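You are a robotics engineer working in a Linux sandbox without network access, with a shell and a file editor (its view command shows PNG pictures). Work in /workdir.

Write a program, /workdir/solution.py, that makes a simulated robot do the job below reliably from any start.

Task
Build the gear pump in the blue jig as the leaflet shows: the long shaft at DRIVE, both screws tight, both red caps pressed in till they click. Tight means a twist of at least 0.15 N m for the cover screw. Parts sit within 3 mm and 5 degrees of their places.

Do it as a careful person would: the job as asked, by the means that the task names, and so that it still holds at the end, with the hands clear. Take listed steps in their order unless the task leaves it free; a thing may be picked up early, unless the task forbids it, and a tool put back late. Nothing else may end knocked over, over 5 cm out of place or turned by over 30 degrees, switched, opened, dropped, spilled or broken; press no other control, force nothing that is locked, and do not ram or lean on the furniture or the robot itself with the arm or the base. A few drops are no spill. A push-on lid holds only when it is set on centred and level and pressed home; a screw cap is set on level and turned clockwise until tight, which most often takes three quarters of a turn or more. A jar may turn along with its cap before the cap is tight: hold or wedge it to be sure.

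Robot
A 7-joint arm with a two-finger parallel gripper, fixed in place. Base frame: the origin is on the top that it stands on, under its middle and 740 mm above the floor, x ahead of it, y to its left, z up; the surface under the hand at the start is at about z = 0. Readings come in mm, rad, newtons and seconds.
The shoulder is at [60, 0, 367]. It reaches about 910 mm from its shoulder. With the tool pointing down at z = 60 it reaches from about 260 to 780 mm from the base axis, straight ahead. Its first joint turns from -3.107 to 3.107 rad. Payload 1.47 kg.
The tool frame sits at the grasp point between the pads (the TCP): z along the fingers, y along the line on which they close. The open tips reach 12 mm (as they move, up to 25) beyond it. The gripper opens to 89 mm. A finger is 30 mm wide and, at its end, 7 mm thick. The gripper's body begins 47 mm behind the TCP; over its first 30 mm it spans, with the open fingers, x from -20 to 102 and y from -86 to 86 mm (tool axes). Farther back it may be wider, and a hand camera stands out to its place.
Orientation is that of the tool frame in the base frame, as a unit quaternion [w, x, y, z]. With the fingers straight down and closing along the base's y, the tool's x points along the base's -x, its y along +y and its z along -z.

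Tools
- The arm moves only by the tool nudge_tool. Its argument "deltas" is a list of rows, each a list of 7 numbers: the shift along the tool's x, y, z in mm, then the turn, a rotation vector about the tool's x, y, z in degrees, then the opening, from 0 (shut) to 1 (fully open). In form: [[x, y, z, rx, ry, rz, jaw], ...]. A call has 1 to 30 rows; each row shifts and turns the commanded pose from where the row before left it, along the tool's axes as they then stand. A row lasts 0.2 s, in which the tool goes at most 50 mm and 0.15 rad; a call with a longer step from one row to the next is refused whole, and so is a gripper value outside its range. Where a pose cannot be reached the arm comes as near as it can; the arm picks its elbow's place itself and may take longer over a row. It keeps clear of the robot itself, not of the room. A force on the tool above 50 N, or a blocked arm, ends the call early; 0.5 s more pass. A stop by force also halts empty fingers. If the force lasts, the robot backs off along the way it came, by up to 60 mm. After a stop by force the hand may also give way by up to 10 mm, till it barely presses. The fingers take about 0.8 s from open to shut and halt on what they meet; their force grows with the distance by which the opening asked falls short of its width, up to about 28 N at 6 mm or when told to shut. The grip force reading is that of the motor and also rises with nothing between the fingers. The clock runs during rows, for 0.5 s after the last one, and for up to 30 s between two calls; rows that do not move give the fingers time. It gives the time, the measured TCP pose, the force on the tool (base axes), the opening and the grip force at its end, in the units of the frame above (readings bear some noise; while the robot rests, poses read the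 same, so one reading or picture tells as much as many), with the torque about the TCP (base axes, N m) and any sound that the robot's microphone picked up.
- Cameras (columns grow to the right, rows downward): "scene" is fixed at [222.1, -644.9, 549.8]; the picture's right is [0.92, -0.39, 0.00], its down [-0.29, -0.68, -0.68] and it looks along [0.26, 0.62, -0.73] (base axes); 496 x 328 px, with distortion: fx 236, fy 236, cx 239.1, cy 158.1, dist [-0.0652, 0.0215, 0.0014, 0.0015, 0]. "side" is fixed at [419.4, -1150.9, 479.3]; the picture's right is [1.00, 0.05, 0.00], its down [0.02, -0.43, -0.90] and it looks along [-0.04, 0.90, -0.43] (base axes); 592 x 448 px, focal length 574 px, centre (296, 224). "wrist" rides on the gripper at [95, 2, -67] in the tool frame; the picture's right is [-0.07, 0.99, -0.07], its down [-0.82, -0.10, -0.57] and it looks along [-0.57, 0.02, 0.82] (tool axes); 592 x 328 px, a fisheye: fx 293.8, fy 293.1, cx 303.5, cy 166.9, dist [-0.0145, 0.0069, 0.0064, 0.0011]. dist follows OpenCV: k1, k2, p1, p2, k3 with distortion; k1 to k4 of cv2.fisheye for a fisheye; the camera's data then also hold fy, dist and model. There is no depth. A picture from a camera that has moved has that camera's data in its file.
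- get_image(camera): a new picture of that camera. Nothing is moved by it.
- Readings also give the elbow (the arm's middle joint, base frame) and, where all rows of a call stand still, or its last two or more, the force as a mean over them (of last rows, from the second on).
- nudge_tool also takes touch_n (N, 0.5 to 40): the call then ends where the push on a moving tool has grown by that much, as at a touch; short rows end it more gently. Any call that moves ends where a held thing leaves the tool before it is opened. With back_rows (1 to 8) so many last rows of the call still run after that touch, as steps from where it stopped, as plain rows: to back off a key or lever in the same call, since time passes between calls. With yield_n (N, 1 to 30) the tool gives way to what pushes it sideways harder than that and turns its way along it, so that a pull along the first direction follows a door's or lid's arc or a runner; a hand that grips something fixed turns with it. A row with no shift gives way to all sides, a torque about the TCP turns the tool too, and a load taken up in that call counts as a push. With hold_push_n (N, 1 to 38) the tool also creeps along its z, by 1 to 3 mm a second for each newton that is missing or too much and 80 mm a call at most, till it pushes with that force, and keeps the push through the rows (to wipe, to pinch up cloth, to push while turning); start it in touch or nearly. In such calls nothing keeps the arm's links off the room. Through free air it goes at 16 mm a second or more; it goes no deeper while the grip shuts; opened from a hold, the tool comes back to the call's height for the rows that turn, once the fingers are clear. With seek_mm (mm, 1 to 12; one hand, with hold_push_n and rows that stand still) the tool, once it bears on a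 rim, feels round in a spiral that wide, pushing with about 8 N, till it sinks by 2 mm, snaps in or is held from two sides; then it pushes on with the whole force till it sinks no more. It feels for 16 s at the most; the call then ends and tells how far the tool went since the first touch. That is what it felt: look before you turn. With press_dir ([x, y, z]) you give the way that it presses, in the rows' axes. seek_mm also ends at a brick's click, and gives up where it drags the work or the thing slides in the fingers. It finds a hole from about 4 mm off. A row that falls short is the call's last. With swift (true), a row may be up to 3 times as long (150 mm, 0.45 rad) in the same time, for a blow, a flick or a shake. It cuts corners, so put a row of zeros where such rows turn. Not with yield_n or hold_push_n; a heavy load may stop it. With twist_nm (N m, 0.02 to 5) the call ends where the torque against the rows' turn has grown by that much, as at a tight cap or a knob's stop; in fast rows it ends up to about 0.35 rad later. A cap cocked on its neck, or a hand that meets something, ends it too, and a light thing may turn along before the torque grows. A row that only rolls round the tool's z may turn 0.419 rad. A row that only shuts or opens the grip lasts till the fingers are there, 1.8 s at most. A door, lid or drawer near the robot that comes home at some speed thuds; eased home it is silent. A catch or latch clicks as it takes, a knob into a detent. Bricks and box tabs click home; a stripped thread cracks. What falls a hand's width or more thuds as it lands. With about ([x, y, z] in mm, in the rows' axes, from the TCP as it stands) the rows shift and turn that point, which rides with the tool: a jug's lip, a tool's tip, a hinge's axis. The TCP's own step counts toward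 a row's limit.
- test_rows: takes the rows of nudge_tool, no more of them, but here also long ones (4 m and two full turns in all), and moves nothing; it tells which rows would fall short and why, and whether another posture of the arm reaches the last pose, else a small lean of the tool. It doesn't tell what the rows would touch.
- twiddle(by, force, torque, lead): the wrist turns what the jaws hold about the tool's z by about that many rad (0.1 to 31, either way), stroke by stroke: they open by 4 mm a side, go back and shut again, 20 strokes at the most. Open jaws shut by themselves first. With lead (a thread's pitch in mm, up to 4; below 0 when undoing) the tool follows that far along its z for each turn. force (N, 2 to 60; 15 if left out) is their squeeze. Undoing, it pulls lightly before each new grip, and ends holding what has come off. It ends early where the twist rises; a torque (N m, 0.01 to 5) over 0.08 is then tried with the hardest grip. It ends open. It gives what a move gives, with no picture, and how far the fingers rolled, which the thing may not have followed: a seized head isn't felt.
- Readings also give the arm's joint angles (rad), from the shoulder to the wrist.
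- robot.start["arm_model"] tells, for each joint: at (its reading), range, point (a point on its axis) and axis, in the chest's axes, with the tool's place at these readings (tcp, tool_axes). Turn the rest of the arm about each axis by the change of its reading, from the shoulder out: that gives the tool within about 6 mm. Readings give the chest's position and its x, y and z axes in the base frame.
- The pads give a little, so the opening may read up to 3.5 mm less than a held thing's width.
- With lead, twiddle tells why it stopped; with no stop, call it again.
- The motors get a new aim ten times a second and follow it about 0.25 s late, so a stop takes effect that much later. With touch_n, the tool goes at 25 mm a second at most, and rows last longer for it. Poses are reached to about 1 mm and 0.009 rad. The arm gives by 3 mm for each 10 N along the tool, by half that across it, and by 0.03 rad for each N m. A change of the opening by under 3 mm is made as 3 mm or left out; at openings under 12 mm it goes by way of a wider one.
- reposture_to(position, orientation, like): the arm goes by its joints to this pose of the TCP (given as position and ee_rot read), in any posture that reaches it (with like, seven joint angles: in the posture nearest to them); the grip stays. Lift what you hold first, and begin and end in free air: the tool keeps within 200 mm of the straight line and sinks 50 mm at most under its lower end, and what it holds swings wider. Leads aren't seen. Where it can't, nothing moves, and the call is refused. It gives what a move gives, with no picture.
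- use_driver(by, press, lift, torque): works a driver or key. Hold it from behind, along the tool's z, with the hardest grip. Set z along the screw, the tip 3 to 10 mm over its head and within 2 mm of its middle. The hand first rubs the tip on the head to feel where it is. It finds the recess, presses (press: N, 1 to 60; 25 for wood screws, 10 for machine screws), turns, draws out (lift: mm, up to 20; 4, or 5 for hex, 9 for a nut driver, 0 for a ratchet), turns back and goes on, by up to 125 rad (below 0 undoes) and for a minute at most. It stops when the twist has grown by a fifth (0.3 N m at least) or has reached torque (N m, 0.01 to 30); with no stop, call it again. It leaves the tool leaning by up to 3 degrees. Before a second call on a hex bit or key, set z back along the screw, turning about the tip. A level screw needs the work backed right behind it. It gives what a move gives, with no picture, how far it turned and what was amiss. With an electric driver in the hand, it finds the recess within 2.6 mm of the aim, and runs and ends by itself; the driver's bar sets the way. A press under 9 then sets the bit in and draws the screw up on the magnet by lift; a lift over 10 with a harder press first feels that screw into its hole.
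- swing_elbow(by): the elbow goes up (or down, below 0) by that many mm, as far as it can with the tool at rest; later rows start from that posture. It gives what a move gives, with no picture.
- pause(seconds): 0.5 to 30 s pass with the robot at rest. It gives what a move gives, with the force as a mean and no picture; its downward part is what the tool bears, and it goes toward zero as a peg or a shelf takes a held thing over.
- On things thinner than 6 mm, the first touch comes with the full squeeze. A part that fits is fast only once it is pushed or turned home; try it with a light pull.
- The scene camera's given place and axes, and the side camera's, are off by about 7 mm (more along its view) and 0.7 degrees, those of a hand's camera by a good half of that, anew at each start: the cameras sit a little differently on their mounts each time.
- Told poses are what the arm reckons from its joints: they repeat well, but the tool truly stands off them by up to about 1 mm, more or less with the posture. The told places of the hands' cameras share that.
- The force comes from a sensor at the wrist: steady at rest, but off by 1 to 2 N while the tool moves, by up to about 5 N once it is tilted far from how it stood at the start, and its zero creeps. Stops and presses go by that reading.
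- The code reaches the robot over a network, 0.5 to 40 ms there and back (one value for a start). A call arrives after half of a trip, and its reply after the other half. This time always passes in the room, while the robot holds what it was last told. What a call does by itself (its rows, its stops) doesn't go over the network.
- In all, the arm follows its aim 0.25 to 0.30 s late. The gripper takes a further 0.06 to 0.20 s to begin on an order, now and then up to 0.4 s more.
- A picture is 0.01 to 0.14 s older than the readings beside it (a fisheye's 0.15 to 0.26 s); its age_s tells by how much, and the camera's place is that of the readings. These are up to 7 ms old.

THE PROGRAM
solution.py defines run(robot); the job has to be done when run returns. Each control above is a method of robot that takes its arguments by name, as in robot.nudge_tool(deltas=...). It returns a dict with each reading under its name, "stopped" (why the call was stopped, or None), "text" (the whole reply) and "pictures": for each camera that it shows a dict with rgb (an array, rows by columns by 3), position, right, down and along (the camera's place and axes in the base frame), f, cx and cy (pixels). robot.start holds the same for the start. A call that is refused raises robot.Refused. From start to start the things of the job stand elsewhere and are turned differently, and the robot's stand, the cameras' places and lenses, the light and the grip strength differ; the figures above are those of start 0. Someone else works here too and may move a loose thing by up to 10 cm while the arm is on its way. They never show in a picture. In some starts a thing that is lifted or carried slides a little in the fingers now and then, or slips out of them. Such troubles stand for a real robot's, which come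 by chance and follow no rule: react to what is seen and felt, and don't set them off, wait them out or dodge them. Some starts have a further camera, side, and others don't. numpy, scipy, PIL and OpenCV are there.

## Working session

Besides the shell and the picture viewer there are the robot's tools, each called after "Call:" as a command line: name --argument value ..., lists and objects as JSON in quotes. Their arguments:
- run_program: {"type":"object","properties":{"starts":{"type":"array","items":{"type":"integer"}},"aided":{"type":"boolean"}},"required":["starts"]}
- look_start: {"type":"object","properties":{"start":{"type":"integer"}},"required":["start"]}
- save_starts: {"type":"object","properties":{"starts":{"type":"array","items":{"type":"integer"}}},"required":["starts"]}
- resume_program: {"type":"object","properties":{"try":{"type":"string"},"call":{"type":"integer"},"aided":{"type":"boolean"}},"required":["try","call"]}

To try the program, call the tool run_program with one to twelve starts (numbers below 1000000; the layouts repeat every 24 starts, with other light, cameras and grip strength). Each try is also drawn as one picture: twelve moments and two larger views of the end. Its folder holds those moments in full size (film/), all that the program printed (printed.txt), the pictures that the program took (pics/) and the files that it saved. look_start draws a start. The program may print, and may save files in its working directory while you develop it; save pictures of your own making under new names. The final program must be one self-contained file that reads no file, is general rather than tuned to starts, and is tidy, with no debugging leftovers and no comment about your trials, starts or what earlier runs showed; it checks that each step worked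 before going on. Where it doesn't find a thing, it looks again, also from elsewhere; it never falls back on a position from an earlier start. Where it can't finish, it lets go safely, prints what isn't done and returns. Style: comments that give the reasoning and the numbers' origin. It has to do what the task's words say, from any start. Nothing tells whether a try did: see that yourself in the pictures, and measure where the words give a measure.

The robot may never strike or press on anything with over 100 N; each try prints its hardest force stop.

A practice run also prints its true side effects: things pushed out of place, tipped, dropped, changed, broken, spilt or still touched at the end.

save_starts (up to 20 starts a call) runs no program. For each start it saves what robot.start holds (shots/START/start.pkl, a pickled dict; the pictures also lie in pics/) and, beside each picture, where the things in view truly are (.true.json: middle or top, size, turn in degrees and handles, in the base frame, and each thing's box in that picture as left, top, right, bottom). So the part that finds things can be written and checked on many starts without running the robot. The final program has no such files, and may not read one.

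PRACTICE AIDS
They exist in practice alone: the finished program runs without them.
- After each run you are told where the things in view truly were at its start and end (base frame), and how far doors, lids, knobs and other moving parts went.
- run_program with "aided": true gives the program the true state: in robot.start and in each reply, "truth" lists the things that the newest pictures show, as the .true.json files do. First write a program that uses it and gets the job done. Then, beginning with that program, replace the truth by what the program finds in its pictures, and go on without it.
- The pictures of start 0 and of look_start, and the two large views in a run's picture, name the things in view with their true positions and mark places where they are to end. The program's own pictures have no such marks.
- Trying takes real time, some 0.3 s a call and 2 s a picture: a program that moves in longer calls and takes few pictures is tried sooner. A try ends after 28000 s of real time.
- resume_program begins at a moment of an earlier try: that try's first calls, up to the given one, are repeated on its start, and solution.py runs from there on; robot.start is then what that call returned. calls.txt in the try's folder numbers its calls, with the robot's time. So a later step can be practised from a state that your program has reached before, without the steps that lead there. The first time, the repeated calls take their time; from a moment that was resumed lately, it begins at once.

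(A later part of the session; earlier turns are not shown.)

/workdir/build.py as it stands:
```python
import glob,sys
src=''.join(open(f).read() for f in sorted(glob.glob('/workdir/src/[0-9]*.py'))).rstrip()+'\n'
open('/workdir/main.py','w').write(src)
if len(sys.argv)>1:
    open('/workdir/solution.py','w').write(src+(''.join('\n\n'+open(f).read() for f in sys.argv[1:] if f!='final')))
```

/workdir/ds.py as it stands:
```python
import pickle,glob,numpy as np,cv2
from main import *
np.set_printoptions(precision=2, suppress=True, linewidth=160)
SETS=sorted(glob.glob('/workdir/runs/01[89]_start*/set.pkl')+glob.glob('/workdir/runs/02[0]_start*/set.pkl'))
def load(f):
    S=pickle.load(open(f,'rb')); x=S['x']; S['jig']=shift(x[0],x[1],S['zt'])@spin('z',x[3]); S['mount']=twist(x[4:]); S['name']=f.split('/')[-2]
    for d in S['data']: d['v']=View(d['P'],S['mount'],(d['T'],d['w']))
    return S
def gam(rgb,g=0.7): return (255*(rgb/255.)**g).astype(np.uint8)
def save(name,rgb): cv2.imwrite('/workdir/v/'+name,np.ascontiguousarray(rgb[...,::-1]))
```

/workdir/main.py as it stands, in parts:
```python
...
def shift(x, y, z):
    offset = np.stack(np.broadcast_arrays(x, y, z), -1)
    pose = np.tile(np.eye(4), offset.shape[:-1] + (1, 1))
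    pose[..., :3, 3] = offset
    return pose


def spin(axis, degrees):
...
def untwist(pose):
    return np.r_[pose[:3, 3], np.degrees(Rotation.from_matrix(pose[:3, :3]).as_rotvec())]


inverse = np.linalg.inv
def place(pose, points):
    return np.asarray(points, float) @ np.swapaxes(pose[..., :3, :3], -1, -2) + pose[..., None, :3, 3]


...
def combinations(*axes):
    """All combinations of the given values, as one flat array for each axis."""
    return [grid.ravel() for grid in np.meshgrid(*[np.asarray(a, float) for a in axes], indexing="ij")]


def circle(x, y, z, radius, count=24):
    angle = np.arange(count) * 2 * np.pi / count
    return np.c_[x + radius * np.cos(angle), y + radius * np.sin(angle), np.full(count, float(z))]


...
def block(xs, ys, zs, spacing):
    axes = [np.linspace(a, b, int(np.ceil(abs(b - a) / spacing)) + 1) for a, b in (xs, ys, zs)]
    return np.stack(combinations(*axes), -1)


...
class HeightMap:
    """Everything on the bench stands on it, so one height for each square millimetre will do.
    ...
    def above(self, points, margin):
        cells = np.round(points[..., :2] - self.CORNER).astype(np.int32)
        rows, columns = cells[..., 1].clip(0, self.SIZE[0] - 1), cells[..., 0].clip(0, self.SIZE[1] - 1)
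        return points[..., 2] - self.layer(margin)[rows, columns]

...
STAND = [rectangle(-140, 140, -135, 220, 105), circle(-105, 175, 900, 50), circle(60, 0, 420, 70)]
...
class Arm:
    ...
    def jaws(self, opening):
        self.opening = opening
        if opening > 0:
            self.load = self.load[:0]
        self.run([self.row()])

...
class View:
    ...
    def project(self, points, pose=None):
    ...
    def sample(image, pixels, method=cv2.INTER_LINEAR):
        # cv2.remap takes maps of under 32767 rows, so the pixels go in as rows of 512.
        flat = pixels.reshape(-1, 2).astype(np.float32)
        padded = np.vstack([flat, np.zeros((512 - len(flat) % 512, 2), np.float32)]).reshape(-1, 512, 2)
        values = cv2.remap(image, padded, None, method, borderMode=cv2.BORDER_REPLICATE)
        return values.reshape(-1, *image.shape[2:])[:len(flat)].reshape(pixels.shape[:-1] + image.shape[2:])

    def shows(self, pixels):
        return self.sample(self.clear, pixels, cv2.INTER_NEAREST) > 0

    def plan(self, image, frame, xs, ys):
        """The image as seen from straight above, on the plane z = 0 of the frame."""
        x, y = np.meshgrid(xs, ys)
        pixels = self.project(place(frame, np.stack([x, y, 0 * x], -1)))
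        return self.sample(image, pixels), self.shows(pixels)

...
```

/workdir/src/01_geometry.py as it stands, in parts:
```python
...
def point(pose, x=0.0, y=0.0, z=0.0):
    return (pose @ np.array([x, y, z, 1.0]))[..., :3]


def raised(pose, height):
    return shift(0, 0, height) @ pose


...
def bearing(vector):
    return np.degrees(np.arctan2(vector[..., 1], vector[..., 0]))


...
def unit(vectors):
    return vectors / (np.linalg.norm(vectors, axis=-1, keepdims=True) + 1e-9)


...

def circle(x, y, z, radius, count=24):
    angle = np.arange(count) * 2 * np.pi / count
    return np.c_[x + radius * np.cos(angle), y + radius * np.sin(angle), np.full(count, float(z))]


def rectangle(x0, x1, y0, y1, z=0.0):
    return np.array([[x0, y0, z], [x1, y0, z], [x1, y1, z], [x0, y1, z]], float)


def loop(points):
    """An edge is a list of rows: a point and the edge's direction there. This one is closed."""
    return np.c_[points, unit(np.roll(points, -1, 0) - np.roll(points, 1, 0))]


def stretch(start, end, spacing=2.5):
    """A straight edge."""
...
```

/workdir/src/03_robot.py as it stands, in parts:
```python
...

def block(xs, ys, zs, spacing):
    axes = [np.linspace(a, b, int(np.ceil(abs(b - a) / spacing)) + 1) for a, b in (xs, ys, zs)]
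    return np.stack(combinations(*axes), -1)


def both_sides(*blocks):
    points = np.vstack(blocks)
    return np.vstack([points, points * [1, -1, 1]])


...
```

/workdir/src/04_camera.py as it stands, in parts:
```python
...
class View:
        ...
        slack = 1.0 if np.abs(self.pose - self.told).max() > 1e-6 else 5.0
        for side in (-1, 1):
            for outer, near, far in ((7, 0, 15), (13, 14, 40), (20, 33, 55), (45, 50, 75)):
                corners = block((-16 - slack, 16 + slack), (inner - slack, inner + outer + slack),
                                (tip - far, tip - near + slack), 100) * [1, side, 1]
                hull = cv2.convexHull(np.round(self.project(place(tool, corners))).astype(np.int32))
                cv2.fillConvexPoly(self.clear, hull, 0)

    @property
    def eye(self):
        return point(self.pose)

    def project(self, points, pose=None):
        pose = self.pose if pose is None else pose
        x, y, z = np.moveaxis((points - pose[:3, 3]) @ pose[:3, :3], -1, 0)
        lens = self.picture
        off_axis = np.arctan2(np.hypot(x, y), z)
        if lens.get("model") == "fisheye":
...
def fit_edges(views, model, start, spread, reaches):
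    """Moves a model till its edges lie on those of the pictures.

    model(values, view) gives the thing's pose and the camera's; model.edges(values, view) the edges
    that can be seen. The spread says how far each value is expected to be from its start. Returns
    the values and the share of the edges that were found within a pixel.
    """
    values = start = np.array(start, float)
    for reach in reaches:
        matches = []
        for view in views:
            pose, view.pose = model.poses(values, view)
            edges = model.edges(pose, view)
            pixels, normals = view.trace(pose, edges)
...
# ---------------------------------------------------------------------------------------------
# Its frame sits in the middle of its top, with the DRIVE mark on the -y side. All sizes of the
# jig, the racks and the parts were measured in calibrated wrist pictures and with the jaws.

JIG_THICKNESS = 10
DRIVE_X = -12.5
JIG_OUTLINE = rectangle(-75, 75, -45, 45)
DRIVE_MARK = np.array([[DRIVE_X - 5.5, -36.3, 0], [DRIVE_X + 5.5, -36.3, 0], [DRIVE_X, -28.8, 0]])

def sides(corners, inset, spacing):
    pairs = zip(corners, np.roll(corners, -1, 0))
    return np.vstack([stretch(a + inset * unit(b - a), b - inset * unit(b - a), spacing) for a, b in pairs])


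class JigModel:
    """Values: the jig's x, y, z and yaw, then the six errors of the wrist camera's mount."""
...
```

View /workdir/v/a.png

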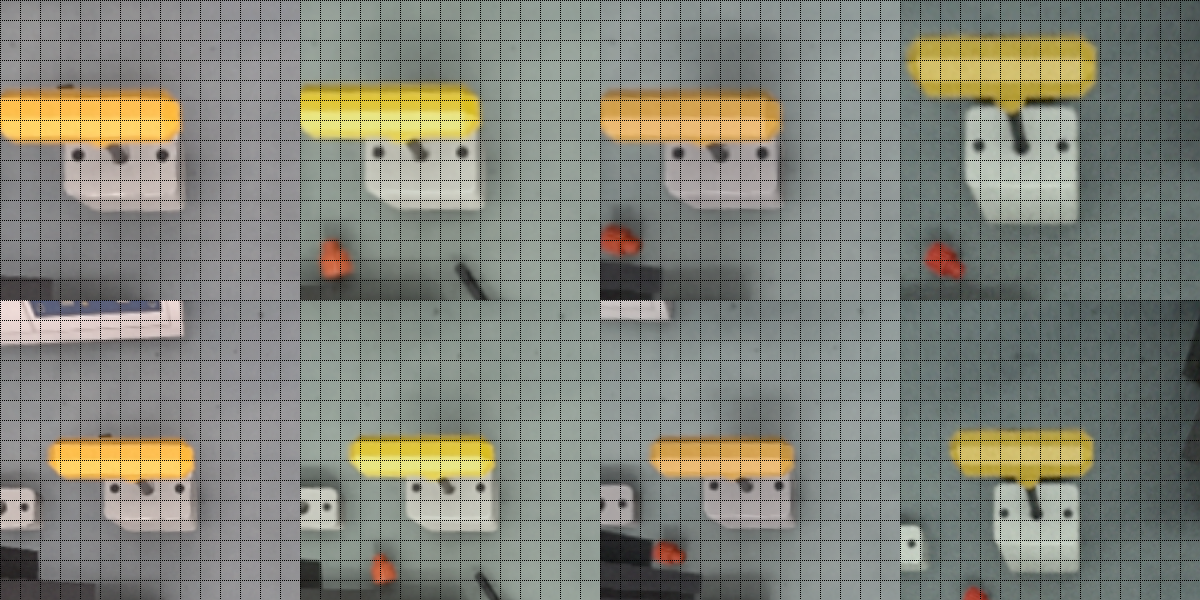

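```bash
cd /workdir && cat > t2.py <<'E'
from ds import *
import collections
R=collections.defaultdict(list)
for f in SETS:
    S=load(f); tz=S['zt']-10
    for d in S['data']:
        v=d['v']; p,s=v.plan(v.colour,S['jig']@shift(0,0,-10),np.arange(-300,450,6.),np.arange(-200,170,6.))
        x,y=np.meshgrid(np.arange(-300,450,6.),np.arange(-200,170,6.)); s&=~((abs(x)<80)&(abs(y)<50))
        ref=np.median(p[s],0)
        for t in S['truth']:
            c=np.array(t['centre']); top=t['foot_top_z'][1]; F=shift(c[0],c[1],top)@spin('z',t['yaw']); n=t['name']
            if np.linalg.norm((v.eye-c)[:2])>0.9*(v.eye-c)[2]: continue
            if n in('pump housing','pump cover','pump end plate'): pts=place(F,[[x,y,0] for x in(-40,-20,20,40) for y in(-22,22)]+[[38,0,0],[-38,0,0]])
            elif 'bush' in n: pts=place(F,circle(0,0,0,7.5))
            elif 'cap' in n: pts=circle(*c,3)
            elif 'screw' in n and t['tilt']>50: pts=circle(*c,1)
            elif 'gear' in n and t['tilt']==0: pts=circle(c[0],c[1],top,3)
            else: continue
            px=v.project(pts)
            if v.shows(px).all():
                r,g,b=np.median(v.sample(v.colour,px),0)-ref; R[n].append([r-g,g-b,(r+g+b)/3,int(S['name'].split('t')[-1])])
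for n,a in R.items():
    a=np.array(a); print(n,len(a)); print(np.percentile(a[:,:3],[3,15,50,85,97],axis=0).T)
E
python3 t2.py
```

```text
pump cover 43
[[ 0.05  0.07  0.09  0.1   0.13]
 [-0.11 -0.09 -0.08 -0.03 -0.02]
 [-0.94 -0.83 -0.53 -0.23 -0.07]]
bearing bush 115
[[ 0.17  0.24  0.3   0.36  0.43]
 [ 0.21  0.26  0.32  0.43  0.51]
 [-0.54 -0.38 -0.18 -0.02  0.23]]
port cap 108
[[ 1.03  1.07  1.27  1.42  1.52]
 [-0.29 -0.25  0.2   0.51  0.66]
 [-0.81 -0.63 -0.4  -0.28 -0.1 ]]
pump housing 39
[[-0.5  -0.44 -0.37 -0.32 -0.3 ]
 [ 0.16  0.22  0.27  0.31  0.32]
 [-0.32 -0.28 -0.19 -0.09 -0.03]]
cover screw 62
[[ 0.    0.03  0.07  0.11  0.17]
 [-0.12 -0.11 -0.08 -0.04  0.19]
 [-2.1  -1.92 -1.63 -1.13 -0.61]]
pump end plate 31
[[ 0.06  0.07  0.1   0.12  0.14]
 [-0.09 -0.08 -0.05 -0.02 -0.01]
 [ 0.24  0.28  0.38  0.61  0.71]]
idler gear 16
[[ 0.07  0.08  0.1   0.12  0.14]
 [-0.07 -0.06 -0.05 -0.03 -0.01]
 [-0.2  -0.07  0.33  0.64  0.76]]
drive gear 36
[[ 0.04  0.06  0.08  0.11  0.13]
 [-0.08 -0.06 -0.03 -0.02 -0.01]
 [ 0.12  0.37  0.54  0.74  0.84]]
```

```bash
cd /workdir && cat > src/02_parts.py <<'E'
# ---------------------------------------------------------------------------------------------
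# The kinds of part
# ---------------------------------------------------------------------------------------------
# All sizes of the parts, the jig and the racks were measured in calibrated wrist pictures and with
# the jaws. A part's frame sits in the middle of its underside as it stands in the pump.

class Slab:
    """End plate, housing or cover: 92 x 54 x 18 with rounded corners."""
    length = 18
    radius = 50
    rests = (0,)
    DOWEL_HOLES = ((-33, -16), (33, 16))
    SCREW_HOLES = ((33, -16), (-33, 16))
    OUTLINE = np.vstack([circle(x, y, 0, 9.5, 16)[np.arange(4 * k, 4 * k + 5) % 16]
                         for k, (x, y) in enumerate([(36.5, 17.5), (-36.5, 17.5), (-36.5, -17.5), (36.5, -17.5)])])

    def __init__(self, name, colour, rings, period):
        self.name, self.period = name, period
        top = self.length
        rims = [sides(rectangle(-46, 46, -27, 27, top - 0.5), 9, 4)]
        rims += [loop(circle(x, y, top, 5.4, 12)) for x, y in self.DOWEL_HOLES]
        rims += [loop(circle(x, y, top, 4.6, 12)) for x, y in self.SCREW_HOLES]
        for x, y, radius in rings:
            rim = loop(circle(x, y, top, radius, int(2.2 * radius)))
            rims.append(rim[rim[:, 0] * x >= 0])        # the housing's two bores run into each other
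        self.rims = np.vstack(rims)
        self.swatches = {colour: np.array([[x, y, top] for x in (-20, 20) for y in (-22, 22)]
                                          + [[-38, 0, top], [38, 0, top]])}
        self.skin = np.vstack([self.OUTLINE, self.OUTLINE + [0, 0, top], block((-42, 42), (-26, 26), (0, 0), 8)])

    def edges(self, eye):
        return self.rims

    def yaws(self, tilt):
        return np.arange(0, self.period, 4.0)

    def resting(self, tilt):
        return np.eye(4)

    def obstacles(self, pose):
        return [place(pose, self.skin)]


class Turned:
    """A part made of round sections, each given as (from z, to z, radius)."""
    period = 360

    def __init__(self, name, colour, sections, rests, reversible=False, bore=0):
        self.name, self.sections, self.rests = name, np.array(sections, float), rests
        self.reversible, self.bore = reversible, bore
        self.length, self.radius = self.sections[:, 1:].max(0)
        self.skin = np.vstack([circle(0, 0, z, radius, 12) for low, high, radius in sections for z in (low, high)])
        core = np.c_[np.zeros((6, 2)), np.linspace(3, self.length - 3, 6)]
        self.swatches = {colour: circle(0, 0, self.length - 1, (bore + self.radius) / 2, 8) if bore else core}

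    def edges(self, eye):
        """The rims and the flanks' outlines that can be seen from the eye (in the part's frame)."""
        rows = [loop(circle(0, 0, self.length, self.bore, 16))] if self.bore and unit(eye)[2] > 0.5 else []
        for section in self.sections:
            rows += self.section_edges(eye, *section)
        rows = np.vstack(rows)
        rays = rows[:, None, :3] + np.arange(1, 45, 1.5)[:, None] * unit(eye - rows[:, :3])[:, None]
        hidden = [(rays[..., 2] > low + 0.3) & (rays[..., 2] < high - 0.3)
                  & (np.hypot(rays[..., 0], rays[..., 1]) < radius - 0.3) for low, high, radius in self.sections]
        return rows[~np.any(hidden, axis=(0, 2))]

    def section_edges(self, eye, low, high, radius):
        rows = [loop(circle(0, 0, z, radius, 16)) for z in (low, high)]
        aside = np.hypot(*eye[:2])
        if aside > 3 * radius:
            for side in (-1, 1):
                tangent = spin("z", bearing(eye) + side * np.degrees(np.arccos(radius / aside)))
                rows.append(stretch(point(tangent, radius, 0, low + 0.5), point(tangent, radius, 0, high - 0.5),
                                    2 * np.linalg.norm(eye) / aside))
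        return rows

    def yaws(self, tilt):
        """Steps in which the ends move by about 3 mm."""
        if tilt % 180 == 0:
            return np.zeros(1)
        return np.arange(0, 180 if self.reversible and tilt == 90 else 360, 360 / round(self.length))

    def resting(self, tilt):
        """The pose at that tilt with the middle over the origin and the lowest point at z = 0."""
        pose = spin("y", tilt) @ shift(0, 0, -self.length / 2)
        return raised(pose, -place(pose, self.skin)[:, 2].min())

    def obstacles(self, pose):
        return list(place(pose, self.skin).reshape(len(self.sections), -1, 3))


class Gear(Turned):
    """Ten teeth, from radius 10 to 15, on a 12 mm shaft."""
    period = 36
    FACE = 29.6
    TOOTH = np.array([[10.3, -1.9, 0], [14.8, -1.1, 0], [14.8, 1.1, 0], [10.3, 1.9, 0]])

    def __init__(self, name, length, rests, reversible):
        super().__init__(name, "steel", [(0, 12, 6), (12, self.FACE, 15), (self.FACE, length, 6)], rests, reversible)
        teeth = place(spin("z", np.arange(0, 360, self.period)), self.TOOTH + [0, 0, self.FACE])
        self.teeth = sides(teeth.reshape(-1, 3), 0.4, 3)

    def section_edges(self, eye, low, high, radius):
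        if unit(eye)[2] < 0.68:
            return super().section_edges(eye, low, high, radius)
        # From above, the teeth show and what lies under them does not.
        if high > self.FACE:
            return super().section_edges(eye, low, high, radius) * 2
        return [self.teeth] if high == self.FACE else []

    def yaws(self, tilt):
        return super().yaws(tilt) if tilt else np.arange(0, self.period, 6.0)


DRIVE_X = -12.5         # where the drive shaft stands; the idler's is opposite
PORTS = ((0, -17), (0, 17))

END_PLATE = Slab("end plate", "steel", [(x, 0, 9.3) for x in (DRIVE_X, -DRIVE_X)], period=180)
HOUSING = Slab("housing", "green", [(x, 0, 15.7) for x in (DRIVE_X, -DRIVE_X)], period=180)
COVER = Slab("cover", "steel", [(DRIVE_X, 0, 9), (DRIVE_X, 0, 6.3), (-DRIVE_X, 0, 8.2)]
             + [(x, y, 5.6) for x, y in PORTS], period=360)
COVER.swatches["brass"] = circle(DRIVE_X, 0, COVER.length, 7.6, 8)      # the shaft seal

# The rests are the tilts at which a part lies still on a flat top.
BUSH = Turned("bush", "brass", [(0, 14, 9)], rests=(0, 90), reversible=True, bore=6.2)
DOWEL = Turned("dowel", "steel", [(0, 42, 5)], rests=(0, 90), reversible=True)
DRIVE_GEAR = Gear("drive gear", 67.6, rests=(0, 90, 103), reversible=False)
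IDLER_GEAR = Gear("idler gear", 41.6, rests=(0, 54, 90), reversible=True)
SCREW = Turned("screw", "black", [(0, 40, 3.9), (40, 48, 6.5)], rests=(85.5,))
CAP = Turned("cap", "red", [(0, 8, 5.5), (8, 20, 8)], rests=(0, 90, 180))


E
python3 - <<'E'
import re
s=open('/workdir/src/04_camera.py').read()
fn='''def sides(corners, inset, spacing):
    pairs = zip(corners, np.roll(corners, -1, 0))
    return np.vstack([stretch(a + inset * unit(b - a), b - inset * unit(b - a), spacing) for a, b in pairs])


'''
s=s.replace(fn,'').replace('DRIVE_X = -12.5\n','')
s=s.replace('''# Its frame sits in the middle of its top, with the DRIVE mark on the -y side. All sizes of the
# jig, the racks and the parts were measured in calibrated wrist pictures and with the jaws.
''','''# Its frame sits in the middle of its top, with the DRIVE mark on the -y side.
''')
open('/workdir/src/04_camera.py','w').write(s)
g=open('/workdir/src/01_geometry.py').read()
g+=fn.replace('spacing):\n','spacing):\n    """The edges of a polygon, without its corners."""\n')
open('/workdir/src/01_geometry.py','w').write(g)
E
python3 build.py && cat > t2.py <<'E'
from ds import *
ims=[]
for f in SETS:
    S=load(f)
    for d in S['data']:
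        t=[t for t in S['truth'] if np.allclose(t['centre'],d['target'])]
        if t and (('gear' in d['tag'] and t[0]['tilt']==0 and len(ims)<5 and S['name'][-2:] in('t4','27','t2','t9')) ):
            p,_=d['v'].plan(d['P']['rgb'],shift(*d['target'][:2],t[0]['foot_top_z'][0]+29.6),np.arange(-20,20,.125),np.arange(20,-20,-.125)); p=gam(p); p[::40,::4]=255; p[::4,::40]=255; ims.append(p)
im2=[]
for f in SETS:
    S=load(f)
    for d in S['data']:
        if 'cap' in d['tag'] and len(im2)<len(ims):
            xs=np.arange(-20,20,.125); F=shift(*d['target'])
            p,_=d['v'].plan(d['v'].colour,F,xs,xs); m=(p[...,0]-p[...,1]>.5); y,x=np.nonzero(m); c=np.c_[xs[x],xs[y]]; mu=c.mean(0); 
            a=max(range(0,360,2),key=lambda a:(((c-mu)@[np.cos(np.radians(a)),np.sin(np.radians(a))])**3).mean())
            p,_=d['v'].plan(d['P']['rgb'],F@shift(*mu,0)@spin('z',a),xs,-xs); p=gam(p); p[::40,::4]=255; p[::4,::40]=255; im2.append(p)
save('a.png',np.vstack([np.hstack(ims),np.hstack(im2)]))
E
python3 t2.py
```

```text
Traceback (most recent call last):
  File "/workdir/t2.py", line 1, in <module>
    from ds import *
  File "/workdir/ds.py", line 2, in <module>
    from main import *
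  File "/workdir/main.py", line 252, in <module>
    END_PLATE = Slab("end plate", "steel", [(x, 0, 9.3) for x in (DRIVE_X, -DRIVE_X)], period=180)
  File "/workdir/main.py", line 163, in __init__
    self.skin = np.vstack([self.OUTLINE, self.OUTLINE + [0, 0, top], block((-42, 42), (-26, 26), (0, 0), 8)])
                                                                     ^^^^^
NameError: name 'block' is not defined
```

View /workdir/v/a.png

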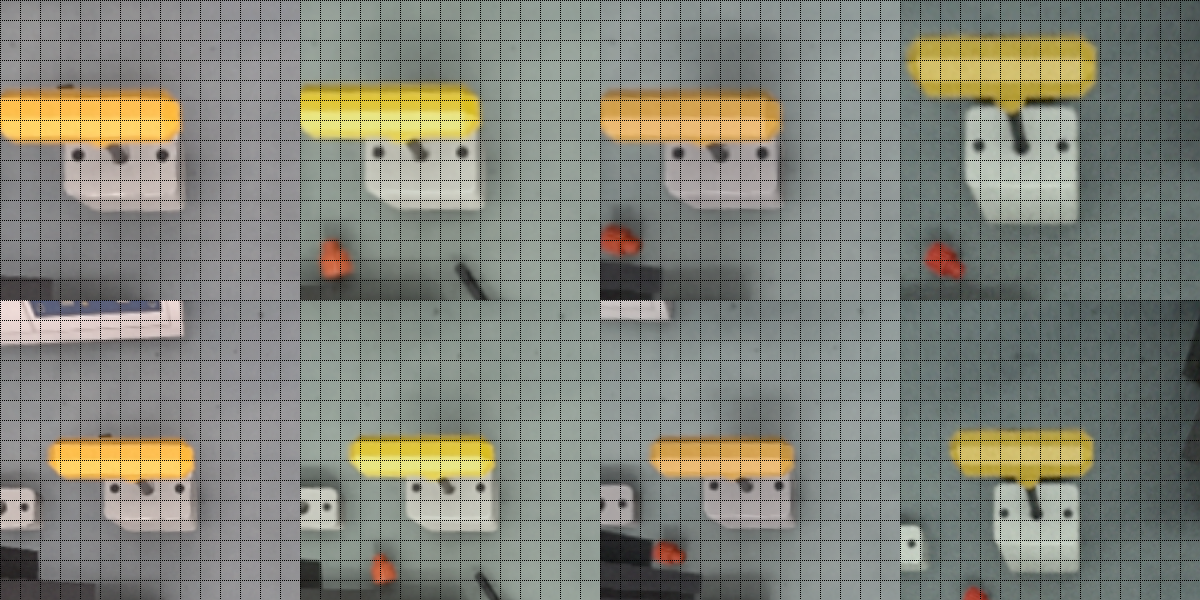

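```bash
cd /workdir && python3 - <<'E'
s=open('/workdir/src/03_robot.py').read()
i=s.index('def block('); j=s.index('def both_sides')
fn=s[i:j]; open('/workdir/src/03_robot.py','w').write(s[:i]+s[j:])
g=open('/workdir/src/01_geometry.py').read()
g=g.replace('def circle(',fn+'def circle(')
open('/workdir/src/01_geometry.py','w').write(g)
E
python3 build.py && python3 t2.py
```

```text
(no output)
```

View /workdir/v/a.png

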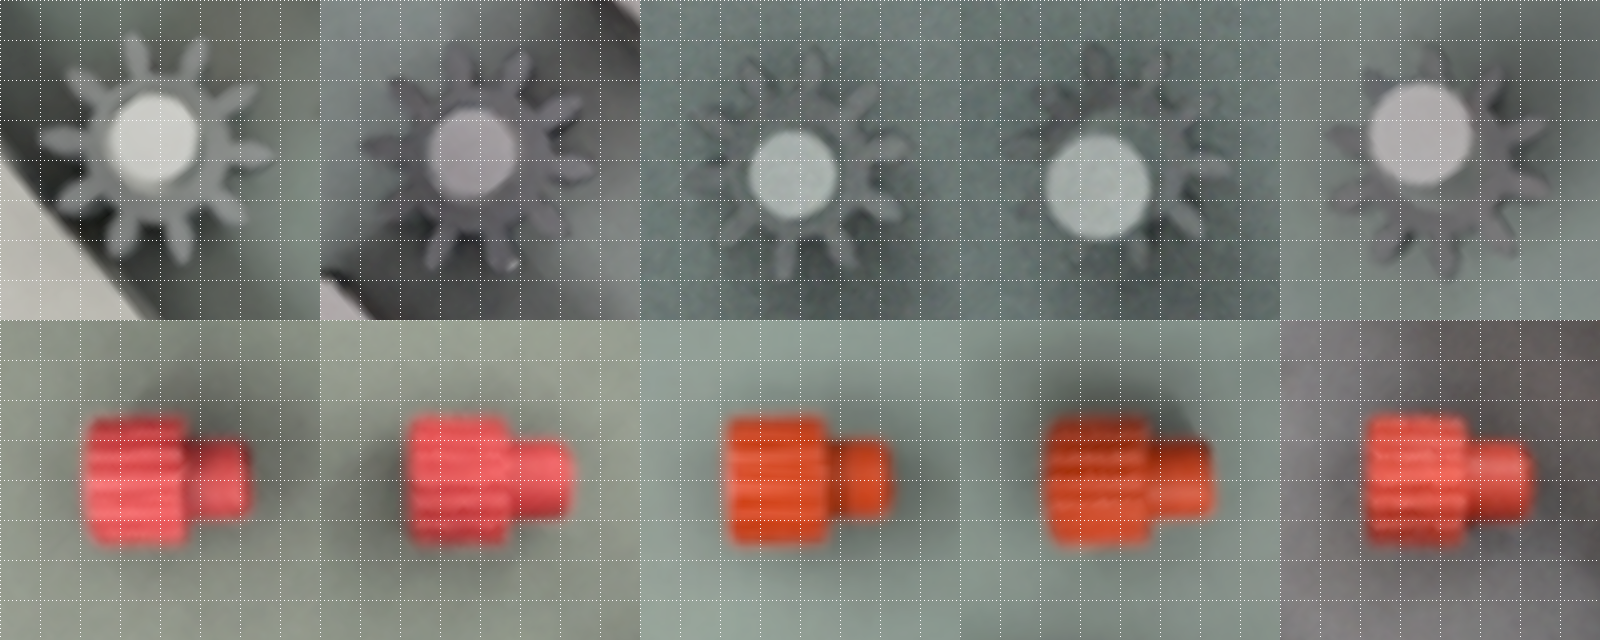

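```bash
cd /workdir && python3 - <<'E'
s=open('/workdir/src/02_parts.py').read()
s=s.replace("TOOTH = np.array([[10.3, -1.9, 0], [14.8, -1.1, 0], [14.8, 1.1, 0], [10.3, 1.9, 0]])","TOOTH = np.array([[9.4, -1.4, 0], [12, -1.7, 0], [14.8, -0.7, 0], [14.8, 0.7, 0], [12, 1.7, 0], [9.4, 1.4, 0]])")
s=s.replace("from radius 10 to 15","from radius 9.4 to 15")
s=s.replace("self.teeth = sides(teeth.reshape(-1, 3), 0.4, 3)","""corners = teeth.reshape(-1, 3)
        steps = np.roll(corners, -1, 0) - corners
        self.teeth = np.c_[corners + steps / 2, unit(steps)]""")
s=s.replace("rows = [loop(circle(0, 0, z, radius, 16)) for z in (low, high)]","rows = [loop(circle(0, 0, z, radius - 0.5, 16)) for z in (low, high)]       # the rims are chamfered")
s=s.replace("(0, 8, 5.5)","(0, 8, 5.1)")
s=s.replace("< radius - 0.3)","< radius - 0.8)")
open('/workdir/src/02_parts.py','w').write(s)
s=open('/workdir/src/04_camera.py').read()
s=s.replace('''    @property
    def eye(self):''','''    def blank(self, corners):
        """Blanks a flat polygon; its sides are curved in the picture."""
        cv2.fillPoly(self.clear, [np.round(self.project(sides(corners, 0, 5)[:, :3])).astype(np.int32)], 0)

    @property
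    def eye(self):''')
s=s.replace('''    model(values, view) gives the thing's pose and the camera's; model.edges(values, view) the edges
    that can be seen. The spread says how far each value is expected to be from its start. Returns
    the values and the share of the edges that were found within a pixel.''','''    model.poses(values, view) gives the thing's pose and the camera's, model.edges(pose, view) the
    edges that can be seen. The spread says how far each value is expected to be from its start.
    Returns the values and the share of the edges that were found within a pixel.''')
open('/workdir/src/04_camera.py','w').write(s)
E
cat > src/05_search.py <<'E'
# ---------------------------------------------------------------------------------------------
# Finding the leaflet and the parts
# ---------------------------------------------------------------------------------------------

LEAFLET = place(spin("x", 62), rectangle(-211, 211, 0, 297))        # an A3 sheet that leans back


def find_leaflet(views, table):
    """The leaflet's pose behind the jig: where an A3 outline is brighter inside than outside."""
    rim = np.vstack([stretch(a, b, 25) for a, b in zip(LEAFLET, np.roll(LEAFLET, -1, 0))])
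    inward = np.cross(point(spin("x", 62), z=1), rim[:, 3:])
    best = table
    for steps, band in (((range(-300, 400, 14), range(70, 380, 10), range(-36, 37, 3)), 9),
                        ((range(-12, 13, 2), range(-9, 10), np.arange(-3, 3.1, 0.5)), 3)):
        x, y, yaw = combinations(*steps)
        poses = best @ shift(x, y, 0) @ spin("z", yaw)
        gain, count = 0, 0
        for view, chunk in itertools.product(views, np.array_split(np.arange(len(rim)), 6)):
            inner, outer = (view.project(place(poses, (rim[:, :3] + k * band * inward)[chunk])) for k in (1, -1))
            red = np.ascontiguousarray(view.colour[..., 0])
            seen = view.shows(inner) & view.shows(outer)
            gain = gain + (np.clip((view.sample(red, inner) - view.sample(red, outer)) / 0.3, -1, 1) * seen).sum(1)
            count = count + seen.sum(1)
        # An outline that is mostly out of sight must not win on a few points.
        score = gain / (count + 20)
        best = poses[score.argmax()]
    return best, score.max()


def ramp(values, low, high):
    return np.clip((values - low) / (high - low), 0, 1)


def likeness(name, colours):
    """From 0 to 1: how well log colours, taken relative to the bench top's, fit a material."""
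    red, green, blue = np.moveaxis(colours, -1, 0)
    warm, yellow = red - green, green - blue
    if name == "red":
        return ramp(warm, 0.45, 0.85)
    if name == "brass":
        return ramp(warm + yellow, 0.15, 0.4) * ramp(warm, 0.9, 0.6) * ramp(warm, -0.05, 0.1)
    if name == "green":
        return ramp(-warm, 0.1, 0.25) * ramp(yellow, -0.05, 0.08)
    grey = ramp(np.hypot(warm - 0.09, yellow + 0.05), 0.4, 0.2)     # the top itself is a little green
    return grey * ramp(-green, 0.35, 0.8) if name == "black" else grey


class Plan:
    """A patch of the bench seen from straight above, merged from several views, at any height."""
    CELL = 1.5
    PAD = 40        # cells all round, so that a part near the border can be laid over the maps

    def __init__(self, views, frame, half_x, half_y):
        self.views, self.frame = views, frame
        self.xs, self.ys = (np.arange(-half, half, self.CELL) for half in (half_x, half_y))
        self.levels = {}

    def level(self, height):
        """Maps, 0 to 255, of the edges in eight directions and of the materials at that height."""
        height = 5 * round(height / 5)
        if height not in self.levels:
            frame = raised(self.frame, height)
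            sums, total = {}, 1e-4
            for view in self.views:
                colour, seen = view.plan(view.colour, frame, self.xs, self.ys)
                x, y, z = point(inverse(frame), *view.eye)
                # Outlines keep their shape only when seen steeply, so those views count most.
                weight = (z * z / (z * z + (self.xs - x) ** 2 + (self.ys[:, None] - y) ** 2)) ** 4
                weight = (weight * cv2.erode(seen.astype(np.uint8), None)).astype(np.float32)
                dx, dy = (cv2.Sobel(colour, -1, *order, scale=0.25) for order in ((1, 0), (0, 1)))
                xx, xy, yy = ((a * b).mean(2) for a, b in ((dx, dx), (dx, dy), (dy, dy)))
                maps = {name: likeness(name, colour - view.top_colour) for name in MATERIALS}
                for k in range(8):
                    across = (yy - xx) * np.cos(k * np.pi / 4).item() - 2 * xy * np.sin(k * np.pi / 4).item()
                    maps[k] = cv2.dilate(np.maximum(across, 0) / (xx + yy + 0.1 ** 2), np.ones((2, 2)))
                sums = {key: sums.get(key, 0) + weight * image for key, image in maps.items()}
                total = total + weight
            self.levels[height] = {key: np.pad((255 * image / total).astype(np.uint8), self.PAD)
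                                   for key, image in sums.items()}
        return self.levels[height]

    def match(self, points, keys):
        """For each cell, the mean of the named maps at these offsets from it."""
        total = np.zeros((len(self.ys), len(self.xs)), np.uint16)
        for (x, y, z), key in zip(points, keys):
            row, column = self.PAD + round(y / self.CELL), self.PAD + round(x / self.CELL)
            total += self.level(z)[key][row:row + len(self.ys), column:column + len(self.xs)]
        return total / np.float32(255 * len(points))

    def search(self, kind, tilt, free, count):
        """The likeliest poses of such a part at rest on the free cells, the best first."""
        rest = kind.resting(tilt)
        edges = kind.edges(point(inverse(rest), z=1000))
        best, yaws = np.zeros(free.shape, np.float32), np.zeros(free.shape)
        for yaw in kind.yaws(tilt):
            pose = spin("z", yaw) @ rest
            score = self.match(place(pose, edges[:, :3]), np.round(bearing(edges[:, 3:] @ pose[:3, :3].T) / 22.5) % 8)
            for name, points in kind.swatches.items():
                score *= self.match(place(pose, points), [name] * len(points))
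            yaws[score > best] = yaw
            best = np.maximum(best, score)
        best *= free
        for _ in range(count):
            _, score, _, (column, row) = cv2.minMaxLoc(best)
            if score > 0.12:
                yield self.frame @ shift(self.xs[column], self.ys[row], 0) @ spin("z", yaws[row, column])
            cv2.circle(best, (column, row), 9, 0, -1)


MATERIALS = ("red", "brass", "green", "black", "steel")


class Sighting:
    """A part fitted to some views. Values: x, y, z and yaw from a spot on its support, and its tilt."""

    def __init__(self, views, kind, spot, tilt, reaches=(4, 2.5, 1.5)):
        self.kind, self.spot = kind, spot
        # A lying gear may be propped on something or hang over an edge, so its tilt is left open.
        spread = [3, 3, 0.1, 10, 3 if tilt and isinstance(kind, Gear) else 0.01]
        values, self.share = fit_edges(views, self, [0, 0, 0, 0, tilt], spread, reaches)
        self.pose = self.poses(values, views[0])[0]
        self.quality = self.share
        for name, points in kind.swatches.items():
            pixels = [view.project(place(self.pose, points)) for view in views]
            fits = np.concatenate([likeness(name, view.sample(view.colour, at) - view.top_colour)[view.shows(at)]
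                                   for view, at in zip(views, pixels)])
            self.quality *= ramp(fits.sum() / (len(fits) + 1e-9), 0.15, 0.6)
        self.spot, self.tilt = spot @ shift(*values[:2], 0) @ spin("z", values[3]), values[4]

    def poses(self, values, view):
        return self.spot @ shift(*values[:3]) @ spin("z", values[3]) @ self.kind.resting(values[4]), view.pose

    def edges(self, pose, view):
        return self.kind.edges(point(inverse(pose), *view.eye))

    @property
    def middle(self):
        return point(self.pose, z=self.kind.length / 2)


def nearest_views(views, target, count=3):
    showing = [view for view in views if view.shows(view.project(target + circle(0, 0, 0, 12, 4))).all()]
    return sorted(showing, key=lambda view: np.linalg.norm(view.eye - target))[:count]


E
python3 build.py && cat > t3.py <<'E'
from ds import *
import time,sys
NAMES={'pump end plate':END_PLATE,'pump housing':HOUSING,'pump cover':COVER,'drive gear':DRIVE_GEAR,'idler gear':IDLER_GEAR,'bearing bush':BUSH,'pump dowel':DOWEL,'cover screw':SCREW,'port cap':CAP}
RACKS=[rectangle(130,320,-35,-5,12),rectangle(135,265,-132,-88,8),rectangle(125,220,56,84,6),rectangle(282,338,55,95,40)]
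SEATS={DOWEL:[(159,-20,-6),(203,-20,-6)],SCREW:[(247,-20,-6),(291,-20,-6)],CAP:[(150,70,-2),(195,70,-2)],DRIVE_GEAR:[(170,-110,-4),(230,-110,-4)],IDLER_GEAR:[(170,-110,-4),(230,-110,-4)]}
for f in [SETS[int(k)] for k in sys.argv[1:]]:
    S=load(f); table=raised(S['jig'],-10); t0=time.time()
    leaf,sc=find_leaflet([S['data'][0]['v']],table)
    t=[t for t in S['truth'] if 'leaf' in t['name']][0]
    print(S['name'],'leaf',round(sc,2),untwist(inverse(shift(*t['centre'])@spin('z',t['yaw'])@shift(0,-93.3,-132))@leaf)[[0,1,5]],round(time.time()-t0,1))
    V=[d['v'] for d in S['data'] if d['tag'] in('survey',)]
    for v in V:
        v.blank(place(leaf,LEAFLET)); p,s=v.plan(v.colour,table,np.arange(-300,450,6.),np.arange(-200,170,6.)); v.top_colour=np.median(p[s],0)
    P=Plan(V,table@shift(70,0,0),420,300)
    room=HeightMap(table[2,3],[place(S['jig'],r) for r in RACKS+[JIG_OUTLINE]]+STAND)
    x,y=np.meshgrid(P.xs,P.ys); cells=place(P.frame,np.stack([x,y,0*x+1],-1))
    for n,k in NAMES.items():
        free=room.above(cells,3)>0
        t0=time.time(); out=[]
        hyp=[(sp,tilt) for tilt in k.rests for sp in P.search(k,tilt,free,3)]+[(S['jig']@shift(*s)@spin('z',a),0) for s in SEATS.get(k,[]) for a in k.yaws(0)[::2]]
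        t1=time.time()
        for sp,tilt in hyp:
            vs=nearest_views(V,point(sp))
            if vs: out.append(Sighting(vs,k,sp,tilt))
        out.sort(key=lambda s:-s.quality); keep=[]
        for s in out:
            if all(np.linalg.norm((s.middle-o.middle)[:2])>15 for o in keep): keep.append(s)
        T=[t for t in S['truth'] if t['name']==n]
        print('  %-11s'%k.name,' | '.join('%.2f T%d e%.1f'%(s.quality,round(s.tilt),min(np.linalg.norm(s.middle-t['centre']) for t in T)) for s in keep[:len(T)+2]),[t['tilt'] for t in T],'%.1f %.1f'%(t1-t0,time.time()-t1))
        if isinstance(k,Slab): room=HeightMap(room.table,room.obstacles+k.obstacles(keep[0].pose))
E
python3 t3.py 0 1
```

```text
018_start13 leaf 0.51 [-2.05 -3.56 -1.93] 0.5
  end plate   0.94 T0 e441.6 | 0.93 T0 e1.6 | 0.47 T0 e455.3 [0] 0.4 0.1
  housing     0.94 T0 e1.7 | 0.38 T0 e17.9 [0] 0.2 0.1
  cover       0.31 T0 e210.9 | 0.29 T0 e230.6 | 0.29 T0 e212.5 [0] 0.4 0.2
  drive gear  0.65 T101 e2.1 | 0.45 T83 e19.8 | 0.43 T87 e96.1 [103] 3.4 1.1
  idler gear  0.67 T45 e5.2 | 0.61 T100 e139.9 | 0.46 T0 e232.5 [125] 0.2 1.1
  bush        0.83 T0 e2.1 | 0.27 T90 e172.4 | 0.26 T90 e157.1 [0, 0] 0.0 0.4
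  dowel       0.66 T0 e1.2 | 0.65 T0 e3.4 | 0.60 T90 e50.5 | 0.60 T0 e177.1 [0, 0] 0.1 0.4
  screw       0.91 T86 e1.4 | 0.88 T85 e7.2 | 0.48 T85 e219.6 | 0.08 T0 e64.6 [85, 85] 0.1 0.3
  cap         0.67 T0 e7.0 | 0.57 T0 e8.4 | 0.00 T180 e231.1 | 0.00 T0 e73.7 [90, 90] 0.1 0.8
018_start4 leaf 0.53 [-5.32 -1.28 -0.9 ] 0.5
  end plate   0.99 T0 e0.4 | 0.90 T0 e158.6 | 0.37 T0 e159.8 [0] 0.4 0.1
  housing     0.94 T0 e1.3 | 0.34 T0 e17.8 | 0.30 T0 e19.5 [0] 0.2 0.1
  cover       0.94 T0 e1.0 | 0.39 T0 e21.0 | 0.38 T0 e22.1 [0] 0.4 0.2
  drive gear  0.69 T0 e120.1 | 0.65 T104 e1.8 | 0.43 T88 e108.0 [103] 3.2 1.0
  idler gear  0.81 T0 e1.4 | 0.66 T97 e121.9 | 0.52 T0 e156.3 [0] 0.2 1.1
  bush        0.83 T0 e1.9 | 0.79 T0 e0.4 | 0.40 T90 e308.6 | 0.15 T0 e220.2 [0, 0] 0.0 0.4
  dowel       0.74 T0 e152.4 | 0.65 T0 e0.2 | 0.65 T90 e63.3 | 0.63 T0 e79.6 [0, 0] 0.1 0.4
  screw       0.89 T86 e2.0 | 0.86 T86 e1.7 | 0.62 T86 e32.0 | 0.20 T0 e55.9 [85, 85] 0.1 0.2
  cap         0.71 T0 e4.3 | 0.70 T0 e4.7 | 0.00 T0 e86.7 | 0.00 T0 e55.7 [90, 90] 0.1 0.6
```

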